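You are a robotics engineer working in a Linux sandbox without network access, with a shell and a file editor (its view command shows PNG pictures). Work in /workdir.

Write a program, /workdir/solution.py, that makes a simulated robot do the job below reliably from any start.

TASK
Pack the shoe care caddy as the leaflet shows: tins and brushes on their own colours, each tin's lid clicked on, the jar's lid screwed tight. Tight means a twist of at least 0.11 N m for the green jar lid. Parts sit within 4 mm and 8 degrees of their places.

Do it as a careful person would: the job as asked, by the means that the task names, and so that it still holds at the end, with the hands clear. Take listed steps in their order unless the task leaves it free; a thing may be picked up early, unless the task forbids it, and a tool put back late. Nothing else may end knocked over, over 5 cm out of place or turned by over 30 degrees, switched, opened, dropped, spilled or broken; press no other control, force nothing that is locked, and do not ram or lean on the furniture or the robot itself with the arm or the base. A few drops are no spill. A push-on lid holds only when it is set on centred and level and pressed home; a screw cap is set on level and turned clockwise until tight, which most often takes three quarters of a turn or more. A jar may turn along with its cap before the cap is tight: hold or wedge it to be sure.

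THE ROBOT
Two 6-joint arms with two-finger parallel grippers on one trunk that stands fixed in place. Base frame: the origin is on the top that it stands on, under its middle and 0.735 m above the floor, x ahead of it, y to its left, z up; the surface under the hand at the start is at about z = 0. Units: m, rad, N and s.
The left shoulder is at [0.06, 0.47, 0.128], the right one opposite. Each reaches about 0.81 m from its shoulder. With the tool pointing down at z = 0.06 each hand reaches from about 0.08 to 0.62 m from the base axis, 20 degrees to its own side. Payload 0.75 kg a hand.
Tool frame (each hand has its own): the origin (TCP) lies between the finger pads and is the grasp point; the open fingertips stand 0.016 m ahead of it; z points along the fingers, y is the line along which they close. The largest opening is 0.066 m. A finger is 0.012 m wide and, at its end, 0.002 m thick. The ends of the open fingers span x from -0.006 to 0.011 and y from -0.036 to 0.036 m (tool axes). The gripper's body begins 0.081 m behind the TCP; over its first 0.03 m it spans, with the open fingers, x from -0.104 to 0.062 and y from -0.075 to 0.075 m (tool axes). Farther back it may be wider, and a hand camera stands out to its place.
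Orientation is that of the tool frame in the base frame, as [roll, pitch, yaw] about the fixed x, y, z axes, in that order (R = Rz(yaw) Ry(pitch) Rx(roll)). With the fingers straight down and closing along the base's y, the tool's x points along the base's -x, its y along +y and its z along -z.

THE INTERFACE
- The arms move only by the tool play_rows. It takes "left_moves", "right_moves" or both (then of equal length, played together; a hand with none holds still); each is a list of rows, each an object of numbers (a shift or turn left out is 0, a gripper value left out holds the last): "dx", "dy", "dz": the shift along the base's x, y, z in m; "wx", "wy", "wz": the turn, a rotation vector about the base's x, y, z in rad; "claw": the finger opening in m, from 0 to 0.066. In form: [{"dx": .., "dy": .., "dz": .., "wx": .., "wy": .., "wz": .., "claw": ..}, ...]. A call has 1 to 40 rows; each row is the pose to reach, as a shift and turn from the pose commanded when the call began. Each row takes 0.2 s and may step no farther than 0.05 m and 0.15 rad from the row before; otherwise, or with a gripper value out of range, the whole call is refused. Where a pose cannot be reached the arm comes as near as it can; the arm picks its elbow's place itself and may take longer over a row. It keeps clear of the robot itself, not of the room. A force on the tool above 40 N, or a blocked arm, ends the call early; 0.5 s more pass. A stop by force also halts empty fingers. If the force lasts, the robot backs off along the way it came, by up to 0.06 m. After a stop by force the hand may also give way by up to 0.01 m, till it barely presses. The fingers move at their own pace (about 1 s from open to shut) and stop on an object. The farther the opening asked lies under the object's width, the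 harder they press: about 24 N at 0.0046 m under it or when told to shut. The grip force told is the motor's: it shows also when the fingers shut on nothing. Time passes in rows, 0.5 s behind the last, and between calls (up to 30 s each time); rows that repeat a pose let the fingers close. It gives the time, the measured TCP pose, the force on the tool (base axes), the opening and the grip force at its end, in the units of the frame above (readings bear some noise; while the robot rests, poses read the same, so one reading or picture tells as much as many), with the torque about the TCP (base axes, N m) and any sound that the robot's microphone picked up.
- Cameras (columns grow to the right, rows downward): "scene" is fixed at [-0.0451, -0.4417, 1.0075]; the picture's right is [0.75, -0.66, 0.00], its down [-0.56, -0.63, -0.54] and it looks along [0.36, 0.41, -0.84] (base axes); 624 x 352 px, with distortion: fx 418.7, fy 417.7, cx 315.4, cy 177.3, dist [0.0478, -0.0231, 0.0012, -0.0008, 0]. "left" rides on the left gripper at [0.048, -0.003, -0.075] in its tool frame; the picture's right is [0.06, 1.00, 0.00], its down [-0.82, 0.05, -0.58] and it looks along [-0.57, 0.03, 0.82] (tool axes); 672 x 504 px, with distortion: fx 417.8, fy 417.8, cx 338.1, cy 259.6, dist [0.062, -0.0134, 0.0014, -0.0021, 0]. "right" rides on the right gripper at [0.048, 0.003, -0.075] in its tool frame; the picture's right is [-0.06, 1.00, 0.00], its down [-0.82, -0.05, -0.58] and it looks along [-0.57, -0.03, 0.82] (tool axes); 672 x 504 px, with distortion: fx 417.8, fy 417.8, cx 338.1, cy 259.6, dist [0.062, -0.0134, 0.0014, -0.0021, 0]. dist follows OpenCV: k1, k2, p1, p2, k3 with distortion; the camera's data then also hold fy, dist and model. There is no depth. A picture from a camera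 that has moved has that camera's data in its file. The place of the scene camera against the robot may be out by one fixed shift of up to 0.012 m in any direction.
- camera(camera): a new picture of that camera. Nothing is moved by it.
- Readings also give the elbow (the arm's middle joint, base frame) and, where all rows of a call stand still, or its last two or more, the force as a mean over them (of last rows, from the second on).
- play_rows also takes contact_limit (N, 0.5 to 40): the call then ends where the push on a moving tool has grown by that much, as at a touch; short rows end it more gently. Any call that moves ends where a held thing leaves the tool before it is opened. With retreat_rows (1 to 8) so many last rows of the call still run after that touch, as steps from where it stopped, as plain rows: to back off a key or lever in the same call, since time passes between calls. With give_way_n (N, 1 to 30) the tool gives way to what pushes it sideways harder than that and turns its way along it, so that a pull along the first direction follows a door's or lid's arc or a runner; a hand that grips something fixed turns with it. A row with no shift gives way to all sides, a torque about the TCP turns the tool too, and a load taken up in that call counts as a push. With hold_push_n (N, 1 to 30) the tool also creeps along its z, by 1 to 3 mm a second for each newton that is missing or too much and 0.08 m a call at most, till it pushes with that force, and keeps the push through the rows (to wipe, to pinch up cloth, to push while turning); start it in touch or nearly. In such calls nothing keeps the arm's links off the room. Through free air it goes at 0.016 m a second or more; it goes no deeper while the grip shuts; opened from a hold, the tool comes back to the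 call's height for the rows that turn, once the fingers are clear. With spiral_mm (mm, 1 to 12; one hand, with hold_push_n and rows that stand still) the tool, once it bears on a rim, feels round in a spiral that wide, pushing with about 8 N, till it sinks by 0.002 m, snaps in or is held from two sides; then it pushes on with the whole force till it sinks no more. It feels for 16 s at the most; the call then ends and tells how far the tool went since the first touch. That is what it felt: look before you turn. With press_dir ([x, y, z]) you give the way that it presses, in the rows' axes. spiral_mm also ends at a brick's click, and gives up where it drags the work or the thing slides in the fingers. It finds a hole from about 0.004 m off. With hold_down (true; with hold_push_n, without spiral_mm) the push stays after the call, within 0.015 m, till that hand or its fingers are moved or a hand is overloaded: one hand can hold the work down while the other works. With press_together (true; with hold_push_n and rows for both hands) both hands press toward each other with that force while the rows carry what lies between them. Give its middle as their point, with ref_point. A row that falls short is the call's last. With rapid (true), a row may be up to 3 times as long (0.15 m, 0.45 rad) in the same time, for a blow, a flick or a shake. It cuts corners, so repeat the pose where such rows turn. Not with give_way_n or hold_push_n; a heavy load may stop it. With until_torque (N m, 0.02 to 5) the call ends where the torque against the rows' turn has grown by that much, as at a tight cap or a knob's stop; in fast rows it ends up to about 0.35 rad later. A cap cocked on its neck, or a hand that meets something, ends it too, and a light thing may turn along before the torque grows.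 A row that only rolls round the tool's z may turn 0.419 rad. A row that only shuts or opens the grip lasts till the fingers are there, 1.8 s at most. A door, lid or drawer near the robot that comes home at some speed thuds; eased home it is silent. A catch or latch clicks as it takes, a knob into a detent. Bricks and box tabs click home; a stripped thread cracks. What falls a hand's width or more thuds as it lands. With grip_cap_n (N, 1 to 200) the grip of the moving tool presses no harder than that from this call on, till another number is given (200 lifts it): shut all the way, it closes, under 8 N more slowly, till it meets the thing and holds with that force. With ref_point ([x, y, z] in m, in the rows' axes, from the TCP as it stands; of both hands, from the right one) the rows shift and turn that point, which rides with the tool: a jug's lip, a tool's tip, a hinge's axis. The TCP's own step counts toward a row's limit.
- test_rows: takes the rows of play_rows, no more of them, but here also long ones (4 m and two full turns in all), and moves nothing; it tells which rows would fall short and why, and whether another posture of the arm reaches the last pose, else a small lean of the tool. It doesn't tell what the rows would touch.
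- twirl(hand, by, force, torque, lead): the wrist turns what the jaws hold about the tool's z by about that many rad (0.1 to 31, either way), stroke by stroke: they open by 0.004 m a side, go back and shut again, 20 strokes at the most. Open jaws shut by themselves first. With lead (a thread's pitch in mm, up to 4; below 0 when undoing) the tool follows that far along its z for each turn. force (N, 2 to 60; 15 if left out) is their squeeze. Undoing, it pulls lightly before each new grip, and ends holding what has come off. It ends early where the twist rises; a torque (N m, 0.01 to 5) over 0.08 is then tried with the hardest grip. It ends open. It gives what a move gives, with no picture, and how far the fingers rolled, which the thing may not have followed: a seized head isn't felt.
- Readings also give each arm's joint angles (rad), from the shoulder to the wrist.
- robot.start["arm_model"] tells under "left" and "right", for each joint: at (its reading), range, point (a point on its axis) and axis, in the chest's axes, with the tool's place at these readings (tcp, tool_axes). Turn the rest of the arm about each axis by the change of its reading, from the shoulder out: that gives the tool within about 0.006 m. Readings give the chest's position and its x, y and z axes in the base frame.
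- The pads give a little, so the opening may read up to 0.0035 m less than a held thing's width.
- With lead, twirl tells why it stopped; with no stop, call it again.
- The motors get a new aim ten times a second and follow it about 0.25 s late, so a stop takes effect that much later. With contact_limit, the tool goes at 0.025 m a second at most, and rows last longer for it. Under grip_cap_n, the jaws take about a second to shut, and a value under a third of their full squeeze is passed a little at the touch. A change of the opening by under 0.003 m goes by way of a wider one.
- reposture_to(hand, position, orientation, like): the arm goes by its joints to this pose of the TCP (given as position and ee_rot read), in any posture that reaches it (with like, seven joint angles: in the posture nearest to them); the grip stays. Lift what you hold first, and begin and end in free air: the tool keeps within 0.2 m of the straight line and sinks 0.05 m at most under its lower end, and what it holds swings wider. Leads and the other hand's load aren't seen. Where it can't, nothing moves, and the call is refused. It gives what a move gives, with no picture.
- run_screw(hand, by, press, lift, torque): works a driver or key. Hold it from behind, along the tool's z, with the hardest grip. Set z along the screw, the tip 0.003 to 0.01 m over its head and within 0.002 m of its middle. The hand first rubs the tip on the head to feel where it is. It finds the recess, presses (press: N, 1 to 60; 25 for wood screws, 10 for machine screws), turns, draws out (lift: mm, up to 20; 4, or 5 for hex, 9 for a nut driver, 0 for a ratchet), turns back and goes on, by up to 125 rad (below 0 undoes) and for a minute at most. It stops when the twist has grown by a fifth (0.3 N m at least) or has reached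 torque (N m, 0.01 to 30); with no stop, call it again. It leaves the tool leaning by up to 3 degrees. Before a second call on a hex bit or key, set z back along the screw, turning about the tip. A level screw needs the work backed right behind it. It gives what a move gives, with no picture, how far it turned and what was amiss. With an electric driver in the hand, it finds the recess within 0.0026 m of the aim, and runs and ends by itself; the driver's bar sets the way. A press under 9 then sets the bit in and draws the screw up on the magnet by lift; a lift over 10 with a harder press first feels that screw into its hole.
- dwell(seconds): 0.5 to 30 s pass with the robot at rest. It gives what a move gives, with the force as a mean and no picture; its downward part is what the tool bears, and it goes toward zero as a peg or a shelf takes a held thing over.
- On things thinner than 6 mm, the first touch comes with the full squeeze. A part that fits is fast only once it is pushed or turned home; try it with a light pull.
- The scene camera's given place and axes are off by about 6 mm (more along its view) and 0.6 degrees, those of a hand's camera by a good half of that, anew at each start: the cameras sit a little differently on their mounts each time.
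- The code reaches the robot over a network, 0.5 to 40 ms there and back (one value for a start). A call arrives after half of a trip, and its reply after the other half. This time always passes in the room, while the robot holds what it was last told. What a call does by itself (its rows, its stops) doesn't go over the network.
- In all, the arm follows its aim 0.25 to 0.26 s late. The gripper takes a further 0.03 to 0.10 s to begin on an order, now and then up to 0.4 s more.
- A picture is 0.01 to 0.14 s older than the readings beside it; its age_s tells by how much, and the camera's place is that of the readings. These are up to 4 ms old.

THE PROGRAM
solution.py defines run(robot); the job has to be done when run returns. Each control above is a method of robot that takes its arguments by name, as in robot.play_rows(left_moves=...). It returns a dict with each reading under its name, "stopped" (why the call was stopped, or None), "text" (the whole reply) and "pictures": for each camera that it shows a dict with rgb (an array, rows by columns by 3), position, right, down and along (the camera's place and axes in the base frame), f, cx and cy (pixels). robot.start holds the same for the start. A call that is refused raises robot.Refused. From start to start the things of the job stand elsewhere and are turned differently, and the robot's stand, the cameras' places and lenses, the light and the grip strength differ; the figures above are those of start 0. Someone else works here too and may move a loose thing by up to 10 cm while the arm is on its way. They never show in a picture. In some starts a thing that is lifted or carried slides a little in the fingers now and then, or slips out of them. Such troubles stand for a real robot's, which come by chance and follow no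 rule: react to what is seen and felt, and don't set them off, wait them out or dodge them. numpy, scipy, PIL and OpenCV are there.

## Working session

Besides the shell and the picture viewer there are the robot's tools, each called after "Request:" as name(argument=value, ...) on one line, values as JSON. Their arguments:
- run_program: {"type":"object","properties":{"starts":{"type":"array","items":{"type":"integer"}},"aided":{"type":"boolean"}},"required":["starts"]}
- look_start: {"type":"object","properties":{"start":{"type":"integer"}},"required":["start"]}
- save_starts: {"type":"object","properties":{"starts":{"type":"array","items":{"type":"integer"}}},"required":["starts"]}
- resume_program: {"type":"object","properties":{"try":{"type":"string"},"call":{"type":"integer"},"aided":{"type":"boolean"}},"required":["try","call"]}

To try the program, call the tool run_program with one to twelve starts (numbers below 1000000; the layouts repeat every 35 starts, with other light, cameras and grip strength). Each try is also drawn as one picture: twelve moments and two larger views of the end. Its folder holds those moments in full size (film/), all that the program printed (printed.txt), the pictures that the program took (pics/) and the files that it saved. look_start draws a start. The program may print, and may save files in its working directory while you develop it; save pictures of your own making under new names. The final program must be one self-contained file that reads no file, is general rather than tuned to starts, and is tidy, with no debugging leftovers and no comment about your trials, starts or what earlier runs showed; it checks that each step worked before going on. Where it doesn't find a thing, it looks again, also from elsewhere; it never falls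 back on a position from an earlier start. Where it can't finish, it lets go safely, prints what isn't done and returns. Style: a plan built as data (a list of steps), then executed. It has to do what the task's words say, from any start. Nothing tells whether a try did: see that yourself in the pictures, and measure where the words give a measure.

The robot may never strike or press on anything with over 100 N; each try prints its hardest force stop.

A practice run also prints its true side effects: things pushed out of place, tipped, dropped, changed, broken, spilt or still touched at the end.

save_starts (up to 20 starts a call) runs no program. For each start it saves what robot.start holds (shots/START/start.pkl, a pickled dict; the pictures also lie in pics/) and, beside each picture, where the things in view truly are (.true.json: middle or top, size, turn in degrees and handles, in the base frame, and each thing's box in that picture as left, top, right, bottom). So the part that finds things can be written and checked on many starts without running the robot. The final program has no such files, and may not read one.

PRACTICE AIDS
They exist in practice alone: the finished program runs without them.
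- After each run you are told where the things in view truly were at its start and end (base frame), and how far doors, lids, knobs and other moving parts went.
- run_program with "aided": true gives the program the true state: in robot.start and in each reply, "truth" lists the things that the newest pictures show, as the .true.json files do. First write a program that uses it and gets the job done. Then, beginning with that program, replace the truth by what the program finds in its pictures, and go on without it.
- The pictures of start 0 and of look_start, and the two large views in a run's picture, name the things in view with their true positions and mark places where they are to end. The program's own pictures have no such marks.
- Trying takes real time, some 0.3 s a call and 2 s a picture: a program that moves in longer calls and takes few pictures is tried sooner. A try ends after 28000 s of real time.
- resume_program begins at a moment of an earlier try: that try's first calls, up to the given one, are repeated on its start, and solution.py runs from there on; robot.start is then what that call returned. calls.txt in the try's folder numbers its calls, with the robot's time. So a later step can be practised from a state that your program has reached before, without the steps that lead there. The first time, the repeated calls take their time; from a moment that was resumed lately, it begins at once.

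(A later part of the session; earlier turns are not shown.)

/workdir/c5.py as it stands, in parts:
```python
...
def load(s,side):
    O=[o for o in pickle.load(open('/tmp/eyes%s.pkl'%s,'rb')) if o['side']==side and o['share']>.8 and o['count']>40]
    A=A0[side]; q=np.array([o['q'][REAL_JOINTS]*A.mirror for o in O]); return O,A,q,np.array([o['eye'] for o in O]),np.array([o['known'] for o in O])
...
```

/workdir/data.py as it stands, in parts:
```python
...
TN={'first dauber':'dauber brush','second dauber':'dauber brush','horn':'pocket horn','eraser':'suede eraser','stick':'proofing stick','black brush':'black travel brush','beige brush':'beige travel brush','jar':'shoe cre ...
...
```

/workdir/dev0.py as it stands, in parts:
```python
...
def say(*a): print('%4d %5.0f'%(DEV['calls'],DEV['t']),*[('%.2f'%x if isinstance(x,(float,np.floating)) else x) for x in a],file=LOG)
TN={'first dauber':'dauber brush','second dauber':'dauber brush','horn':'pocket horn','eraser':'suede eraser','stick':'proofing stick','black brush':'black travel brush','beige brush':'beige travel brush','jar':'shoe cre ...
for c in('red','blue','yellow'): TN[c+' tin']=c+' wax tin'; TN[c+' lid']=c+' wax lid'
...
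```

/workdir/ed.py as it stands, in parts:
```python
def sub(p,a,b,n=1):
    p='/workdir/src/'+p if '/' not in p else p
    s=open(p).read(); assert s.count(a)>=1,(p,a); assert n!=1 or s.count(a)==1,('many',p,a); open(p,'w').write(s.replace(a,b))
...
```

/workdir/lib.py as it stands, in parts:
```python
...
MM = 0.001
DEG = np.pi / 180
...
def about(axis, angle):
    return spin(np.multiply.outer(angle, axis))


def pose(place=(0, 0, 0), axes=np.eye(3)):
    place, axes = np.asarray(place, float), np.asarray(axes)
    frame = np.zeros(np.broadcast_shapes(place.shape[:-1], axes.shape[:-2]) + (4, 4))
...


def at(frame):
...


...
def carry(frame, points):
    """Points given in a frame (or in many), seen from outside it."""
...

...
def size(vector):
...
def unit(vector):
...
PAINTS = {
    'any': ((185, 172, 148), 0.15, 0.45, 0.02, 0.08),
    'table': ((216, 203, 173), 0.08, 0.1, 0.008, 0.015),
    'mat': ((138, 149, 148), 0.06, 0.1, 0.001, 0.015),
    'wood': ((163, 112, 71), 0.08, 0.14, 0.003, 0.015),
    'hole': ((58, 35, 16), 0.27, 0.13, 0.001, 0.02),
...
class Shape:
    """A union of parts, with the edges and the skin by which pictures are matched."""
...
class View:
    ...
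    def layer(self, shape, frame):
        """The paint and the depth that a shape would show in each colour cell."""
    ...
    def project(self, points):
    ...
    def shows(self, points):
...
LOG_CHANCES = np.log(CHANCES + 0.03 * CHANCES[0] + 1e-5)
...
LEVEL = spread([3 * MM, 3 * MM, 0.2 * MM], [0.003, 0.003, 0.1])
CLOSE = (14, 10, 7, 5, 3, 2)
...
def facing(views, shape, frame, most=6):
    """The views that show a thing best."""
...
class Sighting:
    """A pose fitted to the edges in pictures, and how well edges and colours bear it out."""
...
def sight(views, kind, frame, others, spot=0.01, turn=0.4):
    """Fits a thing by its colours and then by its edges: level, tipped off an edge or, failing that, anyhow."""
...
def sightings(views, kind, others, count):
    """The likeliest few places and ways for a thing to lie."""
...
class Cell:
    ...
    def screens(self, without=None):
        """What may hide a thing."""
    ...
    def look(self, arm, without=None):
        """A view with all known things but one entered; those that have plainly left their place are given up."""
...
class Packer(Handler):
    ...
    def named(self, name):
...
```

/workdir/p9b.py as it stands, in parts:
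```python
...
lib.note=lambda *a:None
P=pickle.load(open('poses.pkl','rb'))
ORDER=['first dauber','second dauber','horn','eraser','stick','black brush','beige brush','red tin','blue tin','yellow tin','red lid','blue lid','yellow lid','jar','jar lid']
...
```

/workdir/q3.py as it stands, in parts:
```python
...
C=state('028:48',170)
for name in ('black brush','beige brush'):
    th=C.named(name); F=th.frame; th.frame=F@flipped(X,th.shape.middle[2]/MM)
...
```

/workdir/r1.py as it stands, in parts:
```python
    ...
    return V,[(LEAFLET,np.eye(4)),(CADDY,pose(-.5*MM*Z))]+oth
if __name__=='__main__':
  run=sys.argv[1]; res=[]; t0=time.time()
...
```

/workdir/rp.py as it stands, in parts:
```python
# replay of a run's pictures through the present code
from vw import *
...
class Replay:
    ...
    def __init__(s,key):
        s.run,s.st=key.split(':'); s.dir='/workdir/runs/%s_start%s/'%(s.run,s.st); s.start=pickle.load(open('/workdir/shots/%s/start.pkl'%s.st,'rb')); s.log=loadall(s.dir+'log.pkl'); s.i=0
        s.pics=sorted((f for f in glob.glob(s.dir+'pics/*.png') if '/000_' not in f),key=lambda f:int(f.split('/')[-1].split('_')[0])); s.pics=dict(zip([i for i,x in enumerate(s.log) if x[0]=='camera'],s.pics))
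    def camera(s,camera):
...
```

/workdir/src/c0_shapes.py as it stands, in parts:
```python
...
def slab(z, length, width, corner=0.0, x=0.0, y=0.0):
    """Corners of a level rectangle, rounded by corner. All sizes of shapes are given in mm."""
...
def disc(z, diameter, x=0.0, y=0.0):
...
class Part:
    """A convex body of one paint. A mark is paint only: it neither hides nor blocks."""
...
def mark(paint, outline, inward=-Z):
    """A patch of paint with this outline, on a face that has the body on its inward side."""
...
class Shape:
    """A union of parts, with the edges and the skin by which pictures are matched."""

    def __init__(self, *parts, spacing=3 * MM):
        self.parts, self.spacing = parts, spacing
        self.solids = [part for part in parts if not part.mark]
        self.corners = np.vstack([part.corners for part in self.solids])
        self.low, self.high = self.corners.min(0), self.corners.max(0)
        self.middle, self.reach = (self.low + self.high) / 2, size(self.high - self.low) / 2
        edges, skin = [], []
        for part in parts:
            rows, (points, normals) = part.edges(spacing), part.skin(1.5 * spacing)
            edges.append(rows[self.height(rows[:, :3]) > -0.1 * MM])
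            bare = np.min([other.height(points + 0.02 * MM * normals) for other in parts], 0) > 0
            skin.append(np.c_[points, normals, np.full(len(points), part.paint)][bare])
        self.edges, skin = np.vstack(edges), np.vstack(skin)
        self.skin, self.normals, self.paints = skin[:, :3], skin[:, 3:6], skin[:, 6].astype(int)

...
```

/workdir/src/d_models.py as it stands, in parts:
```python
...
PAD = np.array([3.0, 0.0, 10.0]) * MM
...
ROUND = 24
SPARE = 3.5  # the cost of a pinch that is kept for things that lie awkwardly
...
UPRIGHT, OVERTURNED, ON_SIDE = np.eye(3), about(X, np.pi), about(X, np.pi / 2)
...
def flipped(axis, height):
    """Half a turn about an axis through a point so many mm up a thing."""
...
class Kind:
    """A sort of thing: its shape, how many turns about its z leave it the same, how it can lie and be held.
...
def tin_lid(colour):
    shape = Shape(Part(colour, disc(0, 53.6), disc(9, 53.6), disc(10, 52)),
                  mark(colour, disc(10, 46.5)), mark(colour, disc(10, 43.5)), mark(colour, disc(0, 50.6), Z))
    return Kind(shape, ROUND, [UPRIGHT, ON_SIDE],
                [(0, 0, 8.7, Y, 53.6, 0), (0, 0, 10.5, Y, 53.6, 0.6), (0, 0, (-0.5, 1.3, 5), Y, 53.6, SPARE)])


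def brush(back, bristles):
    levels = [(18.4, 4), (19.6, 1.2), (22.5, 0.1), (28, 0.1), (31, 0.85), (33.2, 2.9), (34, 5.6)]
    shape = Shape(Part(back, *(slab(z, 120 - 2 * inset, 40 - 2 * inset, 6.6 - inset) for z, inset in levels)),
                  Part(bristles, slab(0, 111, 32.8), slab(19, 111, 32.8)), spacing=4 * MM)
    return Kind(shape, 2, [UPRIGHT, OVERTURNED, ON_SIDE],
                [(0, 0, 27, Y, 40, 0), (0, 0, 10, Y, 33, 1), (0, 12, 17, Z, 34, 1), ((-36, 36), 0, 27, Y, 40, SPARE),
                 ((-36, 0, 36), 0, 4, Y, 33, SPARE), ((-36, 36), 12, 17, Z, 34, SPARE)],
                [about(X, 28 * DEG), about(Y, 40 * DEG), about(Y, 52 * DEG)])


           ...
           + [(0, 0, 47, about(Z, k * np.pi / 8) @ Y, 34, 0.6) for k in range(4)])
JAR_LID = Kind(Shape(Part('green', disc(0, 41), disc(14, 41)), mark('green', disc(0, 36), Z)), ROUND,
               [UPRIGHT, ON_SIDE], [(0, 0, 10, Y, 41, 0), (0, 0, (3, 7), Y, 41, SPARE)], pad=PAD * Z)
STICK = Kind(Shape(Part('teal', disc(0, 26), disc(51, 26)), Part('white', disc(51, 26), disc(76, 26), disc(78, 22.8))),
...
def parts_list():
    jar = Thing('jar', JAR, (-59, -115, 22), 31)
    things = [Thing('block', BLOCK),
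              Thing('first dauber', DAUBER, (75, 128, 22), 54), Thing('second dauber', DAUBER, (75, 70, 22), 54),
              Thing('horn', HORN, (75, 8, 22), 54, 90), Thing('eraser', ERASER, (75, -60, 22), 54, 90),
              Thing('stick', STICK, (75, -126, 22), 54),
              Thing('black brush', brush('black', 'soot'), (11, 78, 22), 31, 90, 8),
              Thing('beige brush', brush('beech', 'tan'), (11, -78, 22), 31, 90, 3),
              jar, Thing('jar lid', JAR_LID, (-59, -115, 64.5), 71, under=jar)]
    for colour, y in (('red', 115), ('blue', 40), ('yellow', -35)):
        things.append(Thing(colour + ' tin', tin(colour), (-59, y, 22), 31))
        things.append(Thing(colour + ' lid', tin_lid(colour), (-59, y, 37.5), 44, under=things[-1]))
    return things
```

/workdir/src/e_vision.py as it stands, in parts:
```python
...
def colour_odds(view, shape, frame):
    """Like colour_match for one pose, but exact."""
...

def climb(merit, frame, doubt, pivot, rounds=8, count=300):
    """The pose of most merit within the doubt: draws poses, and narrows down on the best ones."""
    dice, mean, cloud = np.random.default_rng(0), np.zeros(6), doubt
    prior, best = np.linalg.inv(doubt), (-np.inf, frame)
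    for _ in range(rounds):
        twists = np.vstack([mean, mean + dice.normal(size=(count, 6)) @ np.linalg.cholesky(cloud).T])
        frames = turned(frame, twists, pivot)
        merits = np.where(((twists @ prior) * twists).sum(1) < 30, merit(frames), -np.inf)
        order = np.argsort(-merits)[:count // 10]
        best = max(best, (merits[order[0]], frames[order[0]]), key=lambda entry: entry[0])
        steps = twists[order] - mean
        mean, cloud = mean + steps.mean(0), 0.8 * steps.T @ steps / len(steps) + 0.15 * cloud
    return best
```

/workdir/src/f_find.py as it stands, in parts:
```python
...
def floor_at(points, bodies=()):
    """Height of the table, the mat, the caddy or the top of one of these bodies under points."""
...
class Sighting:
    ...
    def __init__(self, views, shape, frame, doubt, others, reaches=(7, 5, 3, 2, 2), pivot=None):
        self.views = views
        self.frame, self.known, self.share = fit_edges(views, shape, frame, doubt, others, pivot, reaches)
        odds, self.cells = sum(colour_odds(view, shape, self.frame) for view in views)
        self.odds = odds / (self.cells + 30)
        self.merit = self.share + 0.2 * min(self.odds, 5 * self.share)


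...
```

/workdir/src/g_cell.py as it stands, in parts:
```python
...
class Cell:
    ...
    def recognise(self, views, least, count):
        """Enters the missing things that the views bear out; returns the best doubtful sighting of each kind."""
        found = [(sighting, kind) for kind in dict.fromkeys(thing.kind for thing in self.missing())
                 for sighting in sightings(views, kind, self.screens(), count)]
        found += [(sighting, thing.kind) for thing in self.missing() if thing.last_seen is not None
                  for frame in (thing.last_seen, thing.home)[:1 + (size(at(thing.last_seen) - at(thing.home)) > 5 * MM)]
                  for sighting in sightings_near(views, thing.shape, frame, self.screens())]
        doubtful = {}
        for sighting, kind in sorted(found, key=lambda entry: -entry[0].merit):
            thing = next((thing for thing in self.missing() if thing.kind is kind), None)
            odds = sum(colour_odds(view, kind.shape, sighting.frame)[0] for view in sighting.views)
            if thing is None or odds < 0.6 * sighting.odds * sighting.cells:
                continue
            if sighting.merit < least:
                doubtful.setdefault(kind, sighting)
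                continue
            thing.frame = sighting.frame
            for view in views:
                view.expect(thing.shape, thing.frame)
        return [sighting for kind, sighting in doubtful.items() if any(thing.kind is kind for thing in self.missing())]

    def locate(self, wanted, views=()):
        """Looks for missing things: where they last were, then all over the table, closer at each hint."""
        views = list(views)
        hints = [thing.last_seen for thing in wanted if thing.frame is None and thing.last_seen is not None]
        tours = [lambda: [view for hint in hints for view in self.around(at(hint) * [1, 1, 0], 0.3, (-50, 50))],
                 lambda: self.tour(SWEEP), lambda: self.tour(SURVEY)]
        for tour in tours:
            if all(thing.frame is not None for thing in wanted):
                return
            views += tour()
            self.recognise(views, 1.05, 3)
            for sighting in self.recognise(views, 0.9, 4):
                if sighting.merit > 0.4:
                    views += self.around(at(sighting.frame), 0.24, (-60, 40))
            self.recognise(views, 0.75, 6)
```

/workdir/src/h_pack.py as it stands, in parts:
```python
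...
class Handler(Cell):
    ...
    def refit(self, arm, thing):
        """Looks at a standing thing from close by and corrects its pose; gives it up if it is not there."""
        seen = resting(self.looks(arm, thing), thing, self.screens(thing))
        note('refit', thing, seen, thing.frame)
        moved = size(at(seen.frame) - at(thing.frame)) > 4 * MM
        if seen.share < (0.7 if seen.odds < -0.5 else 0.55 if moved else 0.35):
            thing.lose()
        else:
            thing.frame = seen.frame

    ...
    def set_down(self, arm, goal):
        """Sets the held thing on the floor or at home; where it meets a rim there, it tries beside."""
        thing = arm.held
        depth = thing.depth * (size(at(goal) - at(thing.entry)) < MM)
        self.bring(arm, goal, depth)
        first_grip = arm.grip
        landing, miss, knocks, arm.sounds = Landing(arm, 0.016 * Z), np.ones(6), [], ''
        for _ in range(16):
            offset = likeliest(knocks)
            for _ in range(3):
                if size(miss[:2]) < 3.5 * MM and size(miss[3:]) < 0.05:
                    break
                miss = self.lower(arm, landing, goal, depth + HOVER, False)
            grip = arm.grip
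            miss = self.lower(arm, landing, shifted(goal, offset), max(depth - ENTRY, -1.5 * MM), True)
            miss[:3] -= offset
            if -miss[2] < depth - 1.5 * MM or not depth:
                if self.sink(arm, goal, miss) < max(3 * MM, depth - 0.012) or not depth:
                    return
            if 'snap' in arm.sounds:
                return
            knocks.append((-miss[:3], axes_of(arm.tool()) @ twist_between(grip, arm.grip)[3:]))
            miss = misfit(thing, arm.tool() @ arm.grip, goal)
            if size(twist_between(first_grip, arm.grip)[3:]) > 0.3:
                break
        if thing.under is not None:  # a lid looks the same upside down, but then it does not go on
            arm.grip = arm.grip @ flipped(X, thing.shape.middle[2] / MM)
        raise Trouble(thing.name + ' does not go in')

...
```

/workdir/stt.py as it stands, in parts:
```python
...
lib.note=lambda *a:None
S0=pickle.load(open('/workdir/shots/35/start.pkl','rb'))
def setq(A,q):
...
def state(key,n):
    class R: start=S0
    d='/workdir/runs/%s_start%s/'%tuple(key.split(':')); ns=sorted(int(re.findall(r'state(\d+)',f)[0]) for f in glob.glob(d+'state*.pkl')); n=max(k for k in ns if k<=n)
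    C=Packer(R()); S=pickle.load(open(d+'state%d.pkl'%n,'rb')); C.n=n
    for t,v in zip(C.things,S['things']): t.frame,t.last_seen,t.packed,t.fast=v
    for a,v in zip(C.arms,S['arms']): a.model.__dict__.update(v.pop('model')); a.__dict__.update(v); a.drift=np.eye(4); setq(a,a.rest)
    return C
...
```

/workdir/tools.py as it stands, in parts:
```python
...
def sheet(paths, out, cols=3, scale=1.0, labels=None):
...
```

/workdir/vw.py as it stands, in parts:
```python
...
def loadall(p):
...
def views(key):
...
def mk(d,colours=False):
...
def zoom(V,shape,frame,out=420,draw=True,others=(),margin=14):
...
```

```bash
cd /workdir && grep -A17 "found;" runs/029_start38/notes.txt | grep -E " jar "; ls shots | tr '\n' ' '; cat > r3.py <<'E'
from rp import *
import stt
def rep(key,n0,n1):
    """state at n0, pictures up to n1"""
    C=stt.state(key,n0); R=Replay.__new__(Replay); R.run,R.st=key.split(':'); R.dir='/workdir/runs/%s_start%s/'%(R.run,R.st); R.log=loadall(R.dir+'log.pkl')
    R.start=pickle.load(open('/workdir/shots/35/start.pkl','rb'))
    fs=sorted((f for f in glob.glob(R.dir+'pics/*.png') if '/000_' not in f),key=lambda f:int(f.split('/')[-1].split('_')[0])); pics=dict(zip([i for i,x in enumerate(R.log) if x[0]=='camera'],fs))
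    def camera(camera):
        f=pics[R.i][:-4]; p=json.load(open(f+'.json')); p=dict(R.start['pictures'][camera],**{k:p[k] for k in ('f','fy','cx','cy','dist') if k in p}); p['rgb']=cv2.imread(f+'.png')[...,::-1].copy(); return {'pictures':{camera:p}}
    R.camera=camera; by={A.side:A for A in C.arms}
    for A in C.arms: A.robot=R
    def go(a,b):
        out=[]
        for R.i in range(C.n,b):
            name,kw,r=R.log[R.i]
            if name!='camera':
                for A in C.arms: A.reply=r
            elif R.i>=a: V=C.look(by[kw['camera']]); V.call=R.i+1; out.append(V)
        return out
    return C,go
def show(vs,shape,F,out=300,cols=6):
    sheet([zoom(V,shape,F,out,margin=30) for V in vs],'v/a.png',cols,labels=[V.call for V in vs])
if __name__=='__main__':
  for key,n0,a,b,name,c in (('029:38',140,160,273,'red lid',(.09-.358,.164-.042,.005)),('029:53',135,150,255,'beige brush',(.296-.308,-.512+.008,.017)),('029:38',710,710,820,'jar',(.264,.348,.025)),('029:53',705,720,846,'red lid',(.07-.308,.109+.008,.005))):
    C,go=rep(key,n0,b); th=C.named(name); print(key,name,'last',th.last_seen is not None and at(th.last_seen)*1e3, th.frame is not None); th.frame=None; vs=go(a,b)
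    F=pose(np.array(c)-th.shape.middle); fv=facing(vs,th.shape,F); print('  views',len(vs),'facing',[V.call for V in fv])
    for g in sightings(vs,th.kind,C.screens(),6): print('   ',carry(g.frame,th.shape.middle[None])[0]*1e3,'up %.2f sh %.2f od %.1f merit %.2f'%(g.frame[2,2],g.share,g.odds,g.merit))
    if fv: show(fv,th.shape,F); import os; os.rename('v/a.png','v/a%s%d.png'%(key[-2:],n0))
E
OMP_NUM_THREADS=1 python3 r3.py && python3 -c "
import cv2,numpy as np,glob
ims=[cv2.imread(f) for f in ('v/a38140.png','v/a53135.png','v/a38710.png','v/a53705.png')]; w=max(i.shape[1] for i in ims); cv2.imwrite('v/a.png',np.vstack([np.pad(i,((0,0),(0,w-i.shape[1]),(0,0))) for i in ims]))"
```

```text
  52   137    jar [265.  348.8  -0. ] err [ 1.   0.8 -0.5] tilt 0/0
  52   137    jar lid [-38.1 321.4   8.1] err [-0.1 -0.6  0.1] tilt 0/0
0 1 10 11 12 13 14 15 16 17 18 19 2 20 21 22 23 24 25 26 27 28 29 3 30 31 32 33 34 35 36 37 38 39 4 40 42 47 5 51 56 6 61 64 7 8 9 029:38 red lid last False True
  views 52 facing [162, 271, 217, 164, 215, 273]
    [-274.3  130.5   15.7] up 0.59 sh 0.42 od 0.7 merit 0.37
    [-269.6  124.8    2.4] up 0.97 sh 0.50 od 0.8 merit 0.57
029:53 beige brush last False True
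  views 48 facing [155, 153, 199, 247, 191, 243]
    [81.8 51.2 21.8] up -0.99 sh 0.91 od 1.3 merit 0.97
    [368.5 202.1  17. ] up -1.00 sh 0.21 od 0.3 merit 0.17
    [386.3 214.   19.7] up -0.00 sh 0.13 od 1.0 merit 0.16
    [355.5 203.9  17. ] up -1.00 sh 0.24 od 0.3 merit 0.21
    [393.  206.6  22.2] up -0.78 sh 0.24 od 1.2 merit 0.27
    [342.7 219.4  18.6] up -1.00 sh 0.07 od 0.1 merit -0.00
    [354.2 212.8  17.4] up -1.00 sh 0.15 od 0.2 merit 0.09
    [359.4 180.3  17.1] up 1.00 sh 0.73 od -0.9 merit 0.54
    [ -11.5 -503.3   17.2] up -1.00 sh 0.72 od -0.3 merit 0.56
029:38 jar last [265.  348.8  -0. ] False
  views 51 facing [712, 716, 738, 788, 734, 714]
    [264.3 348.3  24.3] up 1.00 sh 0.87 od -0.1 merit 0.86
029:53 red lid last False True
  views 56 facing [721, 843, 781, 784, 728, 731]
    [-241.4  121.5    9.1] up 0.99 sh 0.33 od 0.6 merit 0.44
    [-240.2  119.9    5. ] up 1.00 sh 0.35 od 0.4 merit 0.43
```

View /workdir/v/a.png

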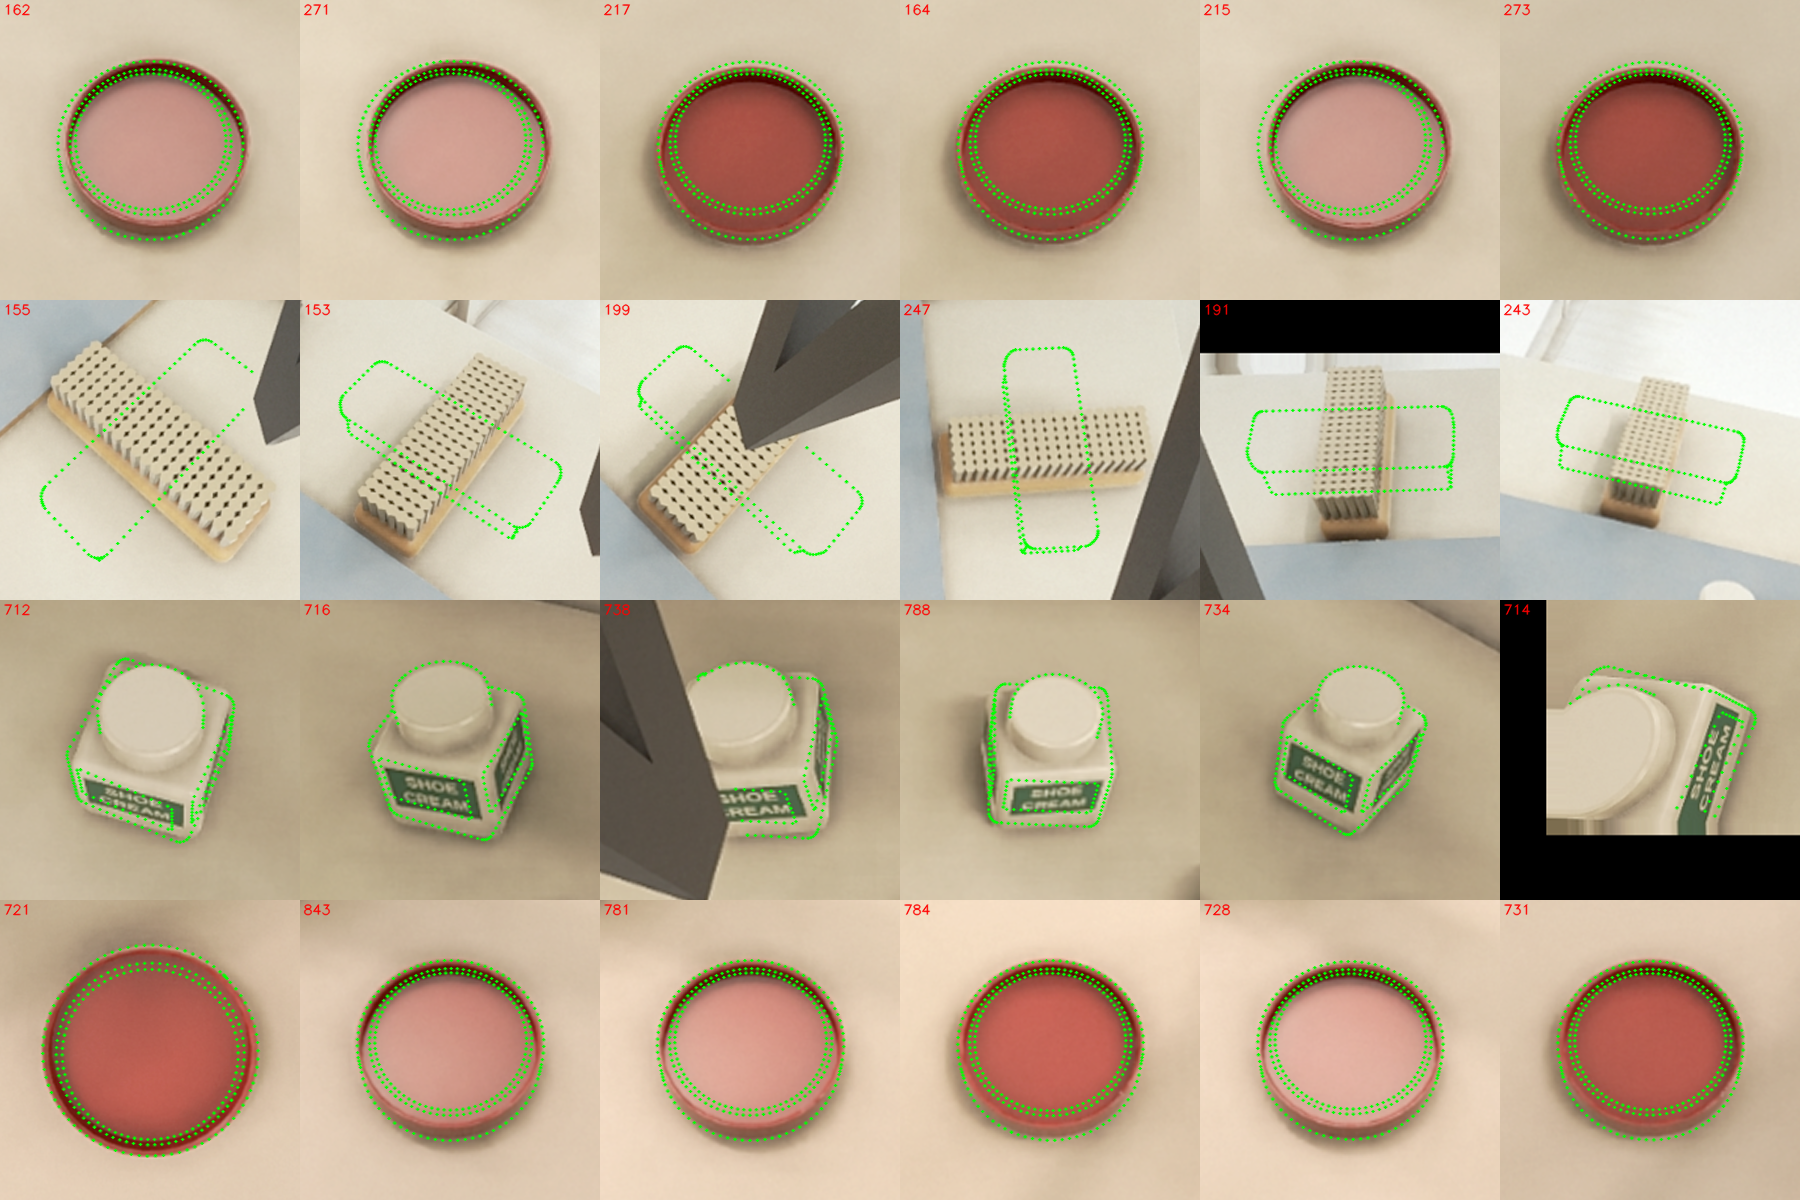

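```bash
cd /workdir && cat > t4.py <<'E'
from vw import *
from data import TN
by={t.name:t for t in parts_list()}
def busy(V,F,z,half,normal):
    g=np.mgrid[-half[0]:half[0]+.1,-half[1]:half[1]+.1,z:z+1].T[0]*MM; pts=carry(F,g.reshape(-1,3))
    cos=unit(at(V.eye)-pts.mean(0))@F[:3,2]*normal
    ok=V.shows(pts)
    if cos<.5 or ok.mean()<.5: return None
    px=np.float32(V.project(pts)[0]).reshape(g.shape[:2]+(2,)); d=size(at(V.eye)-pts.mean(0))
    L=np.log(cv2.remap(cv2.GaussianBlur(V.rgb.astype(np.float32).mean(2),(0,0),max(.5,.4*.001*418/d)),px,None,cv2.INTER_LINEAR)+25)
    c=np.abs(L-cv2.GaussianBlur(L,(0,0),2.5)).ravel()[ok]
    return np.percentile(c,75)*1e3,d
res={}; ims=[]; lab=[]
for key in ['029:45','029:38','029:53','028:48','028:53','028:38','023:41','023:43','023:44','023:49','023:50','023:52']:
    for n,d in views(key).items():
        nm=d['name']
        if ('lid' not in nm and 'brush' not in nm) or d['tag']!='refit': continue
        th=by[nm]; F=d['frame']; mid=carry(F,th.shape.middle[None])[0]; c=[t for t in d['truth'] or [] if t['name']==TN[nm]]
        if not c or size(np.array(c[0]['centre'])-d['off']-mid)>.008 or 30<c[0]['tilt']<150: continue
        V=mk(d); up=c[0]['tilt']<90; s=np.sign(F[2,2])
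        r=busy(V,F,th.shape.high[2]/MM if s>0 else 0,(45,10) if 'brush' in nm else (9,9) if 'jar' in nm else (13,13),s)
        if r: res.setdefault((nm,up),[]).append(r[0])
        if nm=='jar lid' and (key=='029:45' or key=='023:41') and len(ims)<12: ims.append(zoom(V,th.shape,F,260,draw=False)); lab.append('%s %d %d'%(key,n,c[0]['tilt']))
for k in sorted(res): print(k,len(res[k]),np.percentile(res[k],[0,5,25,50,75,95,100]))
sheet(ims,'v/a.png',6,labels=lab)
E
OMP_NUM_THREADS=1 python3 t4.py
```

```text
('beige brush', False) 1 [134.1 134.1 134.1 134.1 134.1 134.1 134.1]
('beige brush', True) 28 [4.4 5.  6.3 7.1 7.7 8.2 9.2]
('black brush', False) 9 [ 76.   78.   86.3  94.3 110.5 135.5 139.4]
('black brush', True) 36 [ 6.4  7.2  9.3 10.  10.7 12.8 14.6]
('blue lid', True) 25 [119.2 121.6 150.  169.1 176.5 190.2 197.3]
('jar lid', False) 6 [ 17.4  17.8  19.   20.4  23.2  92.9 116. ]
('jar lid', True) 59 [ 4.6  6.3  8.2  9.3 10.4 12.5 16.6]
('red lid', False) 8 [ 8.   8.1  8.9  9.7 10.2 12.7 13.9]
('red lid', True) 25 [ 90.   98.3 127.8 139.4 157.3 167.6 172.9]
('yellow lid', True) 26 [42.9 50.  59.8 68.2 75.2 79.  80.3]
```

View /workdir/v/a.png

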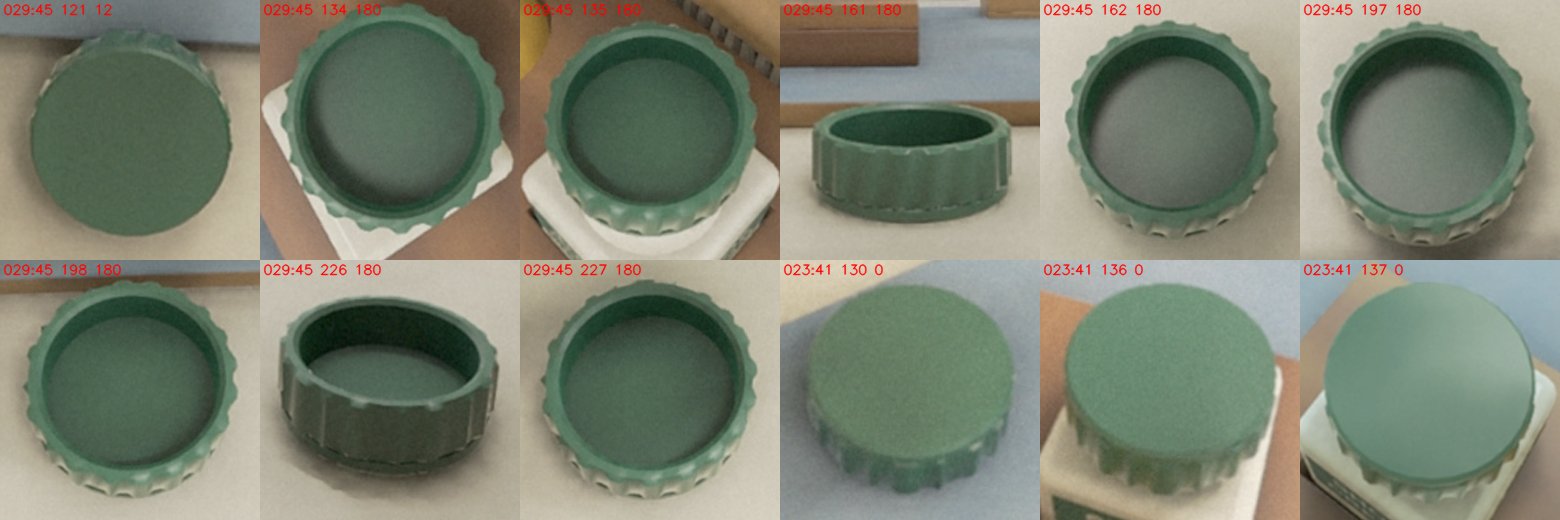

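```bash
cd /workdir && cat > t5.py <<'E'
from r3 import *
import data
def busy(V,F,z,half,normal):
    g=np.mgrid[-half[0]:half[0]+.1,-half[1]:half[1]+.1,z:z+1].T[0]*MM; pts=carry(F,g.reshape(-1,3))
    cos=unit(at(V.eye)-pts.mean(0))@F[:3,2]*normal; ok=V.shows(pts)
    if cos<.6 or ok.mean()<.5: return None
    px=np.float32(V.project(pts)[0]).reshape(g.shape[:2]+(2,)); d=size(at(V.eye)-pts.mean(0))
    L=np.log(cv2.remap(cv2.GaussianBlur(V.rgb.astype(np.float32).mean(2),(0,0),max(.5,.4*.001*418/d)),px,None,cv2.INTER_LINEAR)+25)
    return np.percentile(np.abs(L-cv2.GaussianBlur(L,(0,0),2.5)).ravel()[ok],75)*1e3
def meas(vs,th,F):
    s=np.sign(F[2,2]); r=[busy(V,F,th.shape.high[2]/MM if s>0 else 0,(45,10) if 'brush' in th.name else (12,12),s) for V in facing(vs,th.shape,F)]
    return [x for x in r if x is not None]
P=pickle.load(open('poses.pkl','rb')); res={}
for s in data.STARTS:
    C=data.load(s); by={t.name:t for t in C.things}
    for n,F in P[s]:
        if 'lid' in n or 'brush' in n:
            r=meas(C.views,by[n],F)
            if r: res.setdefault(n,[]).append(np.median(r))
for k in res: print(k,np.sort(res[k]))
for key,n0,a,b,name,c,yaw in (('029:38',140,160,273,'red lid',(-.2696,.1248,.005),0),('029:53',135,150,255,'beige brush',(-.0115,-.5033,.017),90),('029:53',705,720,846,'red lid',(-.2402,.1199,.005),0),('029:45',104,120,236,'black brush',(-.026,-.509,.017),90),('029:45',1120,1120,1123,'jar lid',(-.199,-.157,.007),0),('029:45',1244,1255,1272,'jar lid',(-.243,-.088,.007),0)):
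    C,go=rep(key,n0,b); th=C.named(name); th.frame=None; vs=go(a,b); R=about(Z,yaw*DEG)@OVERTURNED; F=pose(np.array(c)-R@th.shape.middle,R); fv=facing(vs,th.shape,F)
    g=sight(fv,th.kind,F,C.screens()); h=sight(fv,th.kind,F@flipped(X,th.shape.middle[2]/MM),C.screens()); print(key,name,'sh %.2f od %.1f up %.2f / %.2f %.1f'%(g.share,g.odds,g.frame[2,2],h.share,h.odds),np.array(meas(vs,th,g.frame)))
    if 'brush' in name:
        pts=carry(g.frame,np.mgrid[-45:45,-10:10,0:1].reshape(3,-1).T*MM); px=np.vstack([V.rgb[tuple(V.project(pts[V.shows(pts)])[0].astype(int).T[::-1])]*V.arm.gain for V in fv]); print('   ',np.percentile(px,[10,50,90],axis=0).tolist().__repr__()[:0],np.percentile(px,[10,50,90],axis=0).ravel())
E
OMP_NUM_THREADS=1 python3 t5.py
```

```text
black brush [ 7.4  7.6  7.6  7.7  7.9  9.9 10.  11.5 12.5 14.9 17.6 17.8]
jar lid [ 6.2  6.5  6.9  7.6  8.   8.6 10.  11.2 11.2 11.9 13.5 14.7]
red lid [ 92.6  96.4  96.8 101.2 104.1 107.2 108.8 109.6 110.4 116.9 118.2 123.7]
blue lid [105.9 120.3 127.5 130.8 137.1 137.2 141.9 148.  152.6 153.3 155.7 180.2]
yellow lid [43.2 43.3 43.6 47.9 51.9 52.9 55.9 56.4 56.4 58.5 63.9 65.5]
beige brush [ 4.2  5.3  6.1  6.1  6.8  7.4  7.6  9.1  9.5 10.5 12.6]
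029:38 red lid sh 0.67 od 0.9 up -1.00 / 0.46 0.9 [4.2 4.1 7.  6.5 6.6 4.3]
029:53 beige brush sh 0.59 od -0.4 up -1.00 / 0.61 -1.1 [119.2 109.   99.5  98.2]
     [127.2 113.8  81.  188.4 175.9 138.8 199.  186.4 150.9]
029:53 red lid sh 0.74 od 0.9 up -1.00 / 0.37 0.7 [6.4 5.2 4.9 5.1 4.2 5.2]
029:45 black brush sh 0.37 od 0.4 up -1.00 / 0.62 1.3 [ 89.4  93.2 110.   91.5  92.4  88.2]
     [29.1 27.7 23.5 51.2 48.5 42.5 59.4 56.5 49.2]
029:45 jar lid sh 0.44 od 0.7 up -0.97 / 0.57 0.6 [93.5]
029:45 jar lid sh 0.28 od 0.3 up -1.00 / 0.24 0.3 [99.9 57.2 57.6 61.6 39.5]
```

```bash
cd /workdir && sed -n '88,116p' src/e_vision.py && cat > e1.py <<'E'
from ed import *
sub('c0_shapes.py','''    """A union of parts, with the edges and the skin by which pictures are matched."""

    def __init__(self, *parts, spacing=3 * MM):
        self.parts, self.spacing = parts, spacing
''','''    """A union of parts, with the edges and the skin by which pictures are matched.

    If of its top and bottom one is patterned and the other plain, `pattern` gives the half sides of a patch on them (mm)
    and which is the patterned one (1 for the top, -1 for the bottom).
    """

    def __init__(self, *parts, spacing=3 * MM, pattern=None):
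        self.parts, self.spacing, self.pattern = parts, spacing, pattern
''')
sub('e_vision.py','def climb(merit','''def contrast(view, grid):
    """How patterned a flat patch looks, given as a grid of points 1 mm apart; None if too little of it shows."""
    points = grid.reshape(-1, 3)
    (pixels, depth), shown = view.project(points), view.shows(points)
    column, row = (pixels[shown] / 2).astype(int).T
    shown[shown] = depth[shown] < view.depth[row, column] + 3 * MM
    if shown.mean() < 0.5:
        return None
    grey = cv2.GaussianBlur(cv2.cvtColor(view.rgb, cv2.COLOR_RGB2GRAY).astype(np.float32), (0, 0), max(0.5, 0.17 / depth.mean()))
    light = np.log(cv2.remap(grey, np.float32(pixels).reshape(len(grid), -1, 2), None, cv2.INTER_LINEAR) + 25)
    return np.percentile(np.abs(light - cv2.GaussianBlur(light, (0, 0), 2.5)).ravel()[shown], 75)


def pattern_merit(views, shape, frame):
    """Above 0 if a thing's pattern shows on the face where it should; below 0 if the thing seems to be the wrong way up."""
    length, width, patterned = shape.pattern
    for side in np.sign(frame[2, 2]) * np.array([1, -1]):
        grid = carry(frame, np.mgrid[-length:length + 1, -width:width + 1, :1].T[0] * MM + (side > 0) * shape.high[2] * Z)
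        values = [contrast(view, grid) for view in views if unit(at(view.eye) - grid.mean((0, 1))) @ frame[:3, 2] * side > 0.6]
        values = [value for value in values if value is not None]
        if values and not 0.02 < np.median(values) < 0.03:
            busy = np.median(values) >= 0.03
            return 0.2 * busy if busy == (side == patterned) else -0.5
    return 0.0


def climb(merit''')
sub('f_find.py',"        self.merit = self.share + 0.2 * min(self.odds, 5 * self.share)","        self.pattern = pattern_merit(views, shape, self.frame) if shape.pattern else 0.0\n        self.merit = self.share + 0.2 * min(self.odds, 5 * self.share) + self.pattern")
sub('h_pack.py',"if seen.share < (0.7 if seen.odds < -0.5 else 0.55 if moved else 0.35):","if seen.share < (0.7 if seen.odds < -0.5 else 0.55 if moved else 0.35) or seen.pattern < 0:")
sub('h_pack.py',"""        if thing.under is not None:  # a lid looks the same upside down, but then it does not go on
            arm.grip = arm.grip @ flipped(X, thing.shape.middle[2] / MM)
""","")
sub('d_models.py',"mark(colour, disc(0, 50.6), Z))\n    return Kind(shape, ROUND, [UPRIGHT, ON_SIDE],","mark(colour, disc(0, 50.6), Z), pattern=(12, 12, 1))\n    return Kind(shape, ROUND, [UPRIGHT, OVERTURNED, ON_SIDE],")
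sub('d_models.py',"(0, 0, (-0.5, 1.3, 5), Y, 53.6, SPARE)])","(0, 0, (-0.5, 1.3, 5), Y, 53.6, SPARE)],\n                flip=flipped(X, 5))")
sub('d_models.py',"mark('green', disc(0, 36), Z)), ROUND,\n               [UPRIGHT, ON_SIDE], [(0, 0, 10, Y, 41, 0), (0, 0, (3, 7), Y, 41, SPARE)], pad=PAD * Z)","mark('green', disc(0, 34.5), Z), pattern=(12, 12, -1)),\n               ROUND, [UPRIGHT, OVERTURNED, ON_SIDE], [(0, 0, 10, Y, 41, 0), (0, 0, (3, 7), Y, 41, SPARE)],\n               flip=flipped(X, 7), pad=PAD * Z)")
sub('d_models.py',"def brush(back, bristles):","def brush(back, bristles, tips):")
sub('d_models.py',"Part(bristles, slab(0, 111, 32.8), slab(19, 111, 32.8)), spacing=4 * MM)","Part(bristles, slab(0, 111, 32.8), slab(19, 111, 32.8)), mark(tips, slab(0, 111, 32.8), Z),\n                  spacing=4 * MM, pattern=(45, 10, -1))")
sub('d_models.py',"about(Y, 52 * DEG)])","about(Y, 52 * DEG)], flipped(X, 17))")
sub('d_models.py',"brush('black', 'soot')","brush('black', 'soot', 'black')")
sub('d_models.py',"brush('beech', 'tan')","brush('beech', 'tan', 'tufts')")
sub('c00_paints.py',"    'tan':","    'tufts': ((190, 177, 140), 0.06, 0.15, 0.004, 0.02),\n    'tan':")
sub('g_cell.py',"""            odds = sum(colour_odds(view, kind.shape, sighting.frame)[0] for view in sighting.views)
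            if thing is None or odds < 0.6 * sighting.odds * sighting.cells:
                continue
""","""            odds = sum(colour_odds(view, kind.shape, sighting.frame)[0] for view in sighting.views) / (sighting.cells + 30)
            middle = carry(sighting.frame, kind.shape.middle[None])[0]
            if thing is None or odds < sighting.odds - 0.4 * abs(sighting.odds) - 0.01 or middle[2] < floor_at(middle) - 8 * MM:
                continue
""")
sub('g_cell.py',"            self.recognise(views, 0.75, 6)","            self.recognise(views, 0.6 if tour is tours[-1] else 0.75, 6)")
E
python3 e1.py && ./build.sh dev0.py && cat > t6.py <<'E'
from r3 import *
for key,n0,a,b,name in (('029:38',140,160,220,'red lid'),('029:53',135,150,200,'beige brush'),('029:53',705,720,790,'red lid'),('029:45',104,120,200,'black brush'),('029:45',1244,1255,1272,'jar lid'),('029:38',710,710,740,'jar')):
    C,go=rep(key,n0,b); th=C.named(name); th.frame=None; vs=go(a,b); print(key,name,len(vs))
    for g in sorted(sightings(vs,th.kind,C.screens(),6),key=lambda g:-g.merit)[:3]: print('   ',carry(g.frame,th.shape.middle[None])[0]*1e3,'up %.2f sh %.2f od %.1f pat %.1f merit %.2f'%(g.frame[2,2],g.share,g.odds,g.pattern,g.merit))
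E
OMP_NUM_THREADS=1 python3 t6.py
```

```text
    def project(self, points):
        local = (points - at(self.eye)) @ axes_of(self.eye)
        return local[..., :2] / np.maximum(local[..., 2:], 5 * MM) * self.focus + self.centre, local[..., 2]

    def rays(self, pixels):
        flat = (pixels - self.centre) / self.focus
        return np.concatenate([flat, np.ones_like(flat[..., :1])], -1) @ axes_of(self.eye).T

    def shows(self, points):
        pixels, depth = self.project(points)
        cells = np.clip(np.rint(pixels), 0, self.size - 1).astype(int)
        inside = ((pixels > 3) & (pixels < self.size - 4)).all(-1) & (depth > 0.02)
        return inside & self.free[cells[..., 1], cells[..., 0]]

    def contour(self, shape, frame, others=()):
        """Visible edge points of a shape: places, pixels, normals in the picture, pixel lengths, signs of outward."""
        rows = shape.outline(carry(inverse(frame), at(self.eye)[None])[0])
        points = carry(frame, rows[:, :3])
        keep = self.shows(points)
        for other, place in others:
            back = inverse(place)
            keep[keep] = ~other.hides(carry(back, points[keep]), carry(back, at(self.eye)[None])[0], 0.3 * MM)
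        points, rows = points[keep], rows[keep]
        pixels = self.project(points)[0]
        step, out = (self.project(points + way @ axes_of(frame).T * 1e-4)[0] - pixels
                     for way in (rows[:, 3:6], rows[:, 6:9] + rows[:, 9:12]))
        normals = unit(step[:, ::-1] * [1, -1])
        return points, pixels, normals, size(step) * rows[:, 12] / 1e-4, rows[:, 13] * np.sign((normals * out).sum(1))

029:38 red lid 27
    [-269.4  123.8    5. ] up -1.00 sh 0.66 od 1.1 pat 0.0 merit 0.79
    [-275.7  133.7   26.5] up -0.00 sh 0.16 od 1.2 pat 0.0 merit 0.23
    [-269.2  123.6    5.1] up 1.00 sh 0.50 od 1.1 pat -0.5 merit 0.22
029:53 beige brush 22
    [ -11.5 -503.4   17. ] up -1.00 sh 0.68 od 1.2 pat 0.2 merit 1.02
    [405.7 599.6  19. ] up 0.03 sh 0.58 od 1.1 pat 0.0 merit 0.70
    [407.2 209.   19.2] up 0.10 sh 0.36 od 2.0 pat 0.0 merit 0.61
029:53 red lid 30
    [-238.   116.9    4.8] up -1.00 sh 0.70 od 0.5 pat 0.0 merit 0.69
    [-237.9  116.9    4.8] up -1.00 sh 0.69 od 0.5 pat 0.0 merit 0.69
    [-240.7  122.4   26.8] up -0.00 sh 0.10 od 0.5 pat 0.0 merit 0.11
029:45 black brush 36
    [ -28.  -507.6   17.1] up -1.00 sh 0.50 od 1.0 pat 0.2 merit 0.81
    [-362.   436.3   17.5] up 1.00 sh 0.42 od 0.8 pat 0.0 merit 0.57
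    [-398.7  470.3   17. ] up -1.00 sh 0.35 od 1.5 pat 0.0 merit 0.56
029:45 jar lid 7
    [ -61.8 -123.    38. ] up 1.00 sh 0.76 od -0.5 pat 0.0 merit 0.65
    [-245.6  -83.6    7.2] up -1.00 sh 0.29 od 0.3 pat 0.2 merit 0.45
    [-241.9  -92.5   21.8] up 0.22 sh 0.14 od 0.4 pat 0.0 merit 0.13
029:38 jar 14
```

```bash
cd /workdir && cat > t7.py <<'E'
from r3 import *
C,go=rep('029:45',1244,1272); th=C.named('jar lid'); th.frame=None; vs=go(1255,1272)
D=views('029:45'); d=D[227]; c=[t for t in d['truth'] if t['name']=='green jar lid'][0]; print(np.array(c['centre'])-d['off'],c['size'])
g=max([g for g in sightings(vs,th.kind,C.screens(),6) if g.frame[2,2]<-.9],key=lambda g:g.merit); ims=[zoom(V,th.shape,g.frame,260) for V in g.views]
for dia in (33,34,35,36):
  for out in (39.5,41):
    S=Shape(Part('green',disc(0,out),disc(14,out)),mark('green',disc(0,dia),Z)); r=[]
    for n in (162,197,198,226,227):
        d=D[n]; c=[t for t in d['truth'] if t['name']=='green jar lid'][0]; V=mk(d,True); F=pose(np.array(c['centre'])-d['off']+7*MM*Z,OVERTURNED); h=Sighting([V],S,F,LEVEL,[],CLOSE); r.append(h.share)
        if dia==35 and out==41: ims.append(zoom(V,S,h.frame,260))
    print(dia,out,np.array(r)*100)
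sheet(ims,'v/a.png',6,labels=['']*len(ims))
C,go=rep('029:38',710,740); th=C.named('jar'); F=th.last_seen; vs=go(710,740)
for V in facing(vs,th.shape,F):
    p,dp=V.layer(th.shape,F); fr=(dp<V.depth)&V.usable
    print(V.call,[(nm,int((fr&(p==k)).sum()),'%.1f'%np.clip(LOG_CHANCES[k,V.cells]-V.ground,-2,3)[fr&(p==k)].mean(),np.median((V.colours*V.arm.gain)[fr&(p==k)],0).astype(int).tolist()) for k,nm in enumerate(PAINTS) if (fr&(p==k)).sum()>5],'table',np.median((V.colours*V.arm.gain)[V.usable&(V.depth<.45)],0))
E
OMP_NUM_THREADS=1 python3 t7.py
```

```text
[-0.2 -0.1  0. ] [0.041, 0.041, 0.014]
33 39.5 [43.8 52.5 48.8 35.1 40.3]
33 41 [37.  42.9 31.7 37.1 32.3]
34 39.5 [45.2 49.3 45.6 32.9 38.8]
34 41 [47.9 48.5 43.6 32.1 42.6]
35 39.5 [45.1 46.9 50.4 40.7 42.8]
35 41 [68.5 66.4 40.7 44.9 51. ]
36 39.5 [50.8 53.4 45.1 39.7 47.6]
36 41 [58.7 55.  46.9 45.8 46. ]
712 [('white', 1187, '-0.5', [196, 188, 162]), ('label', 177, '0.5', [105, 114, 84])] table [155.8 144.2 119.3]
716 [('white', 975, '-1.8', [162, 151, 119]), ('label', 293, '0.7', [72, 79, 56])] table [132.7 138.9 133.4]
714 [('white', 2139, '-0.7', [206, 199, 171]), ('label', 339, '1.1', [80, 92, 64])] table [127.7 134.6 131.3]
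734 [('white', 675, '-1.3', [176, 168, 135]), ('label', 192, '1.0', [74, 83, 58])] table [140.7 143.1 132.3]
740 [('white', 643, '-1.1', [161, 150, 118]), ('label', 137, '-0.3', [70, 72, 48])] table [168.9 161.1 131.3]
738 [('white', 815, '-1.5', [184, 177, 143]), ('label', 174, '0.4', [94, 99, 72])] table [142.8 143.1 132.3]
```

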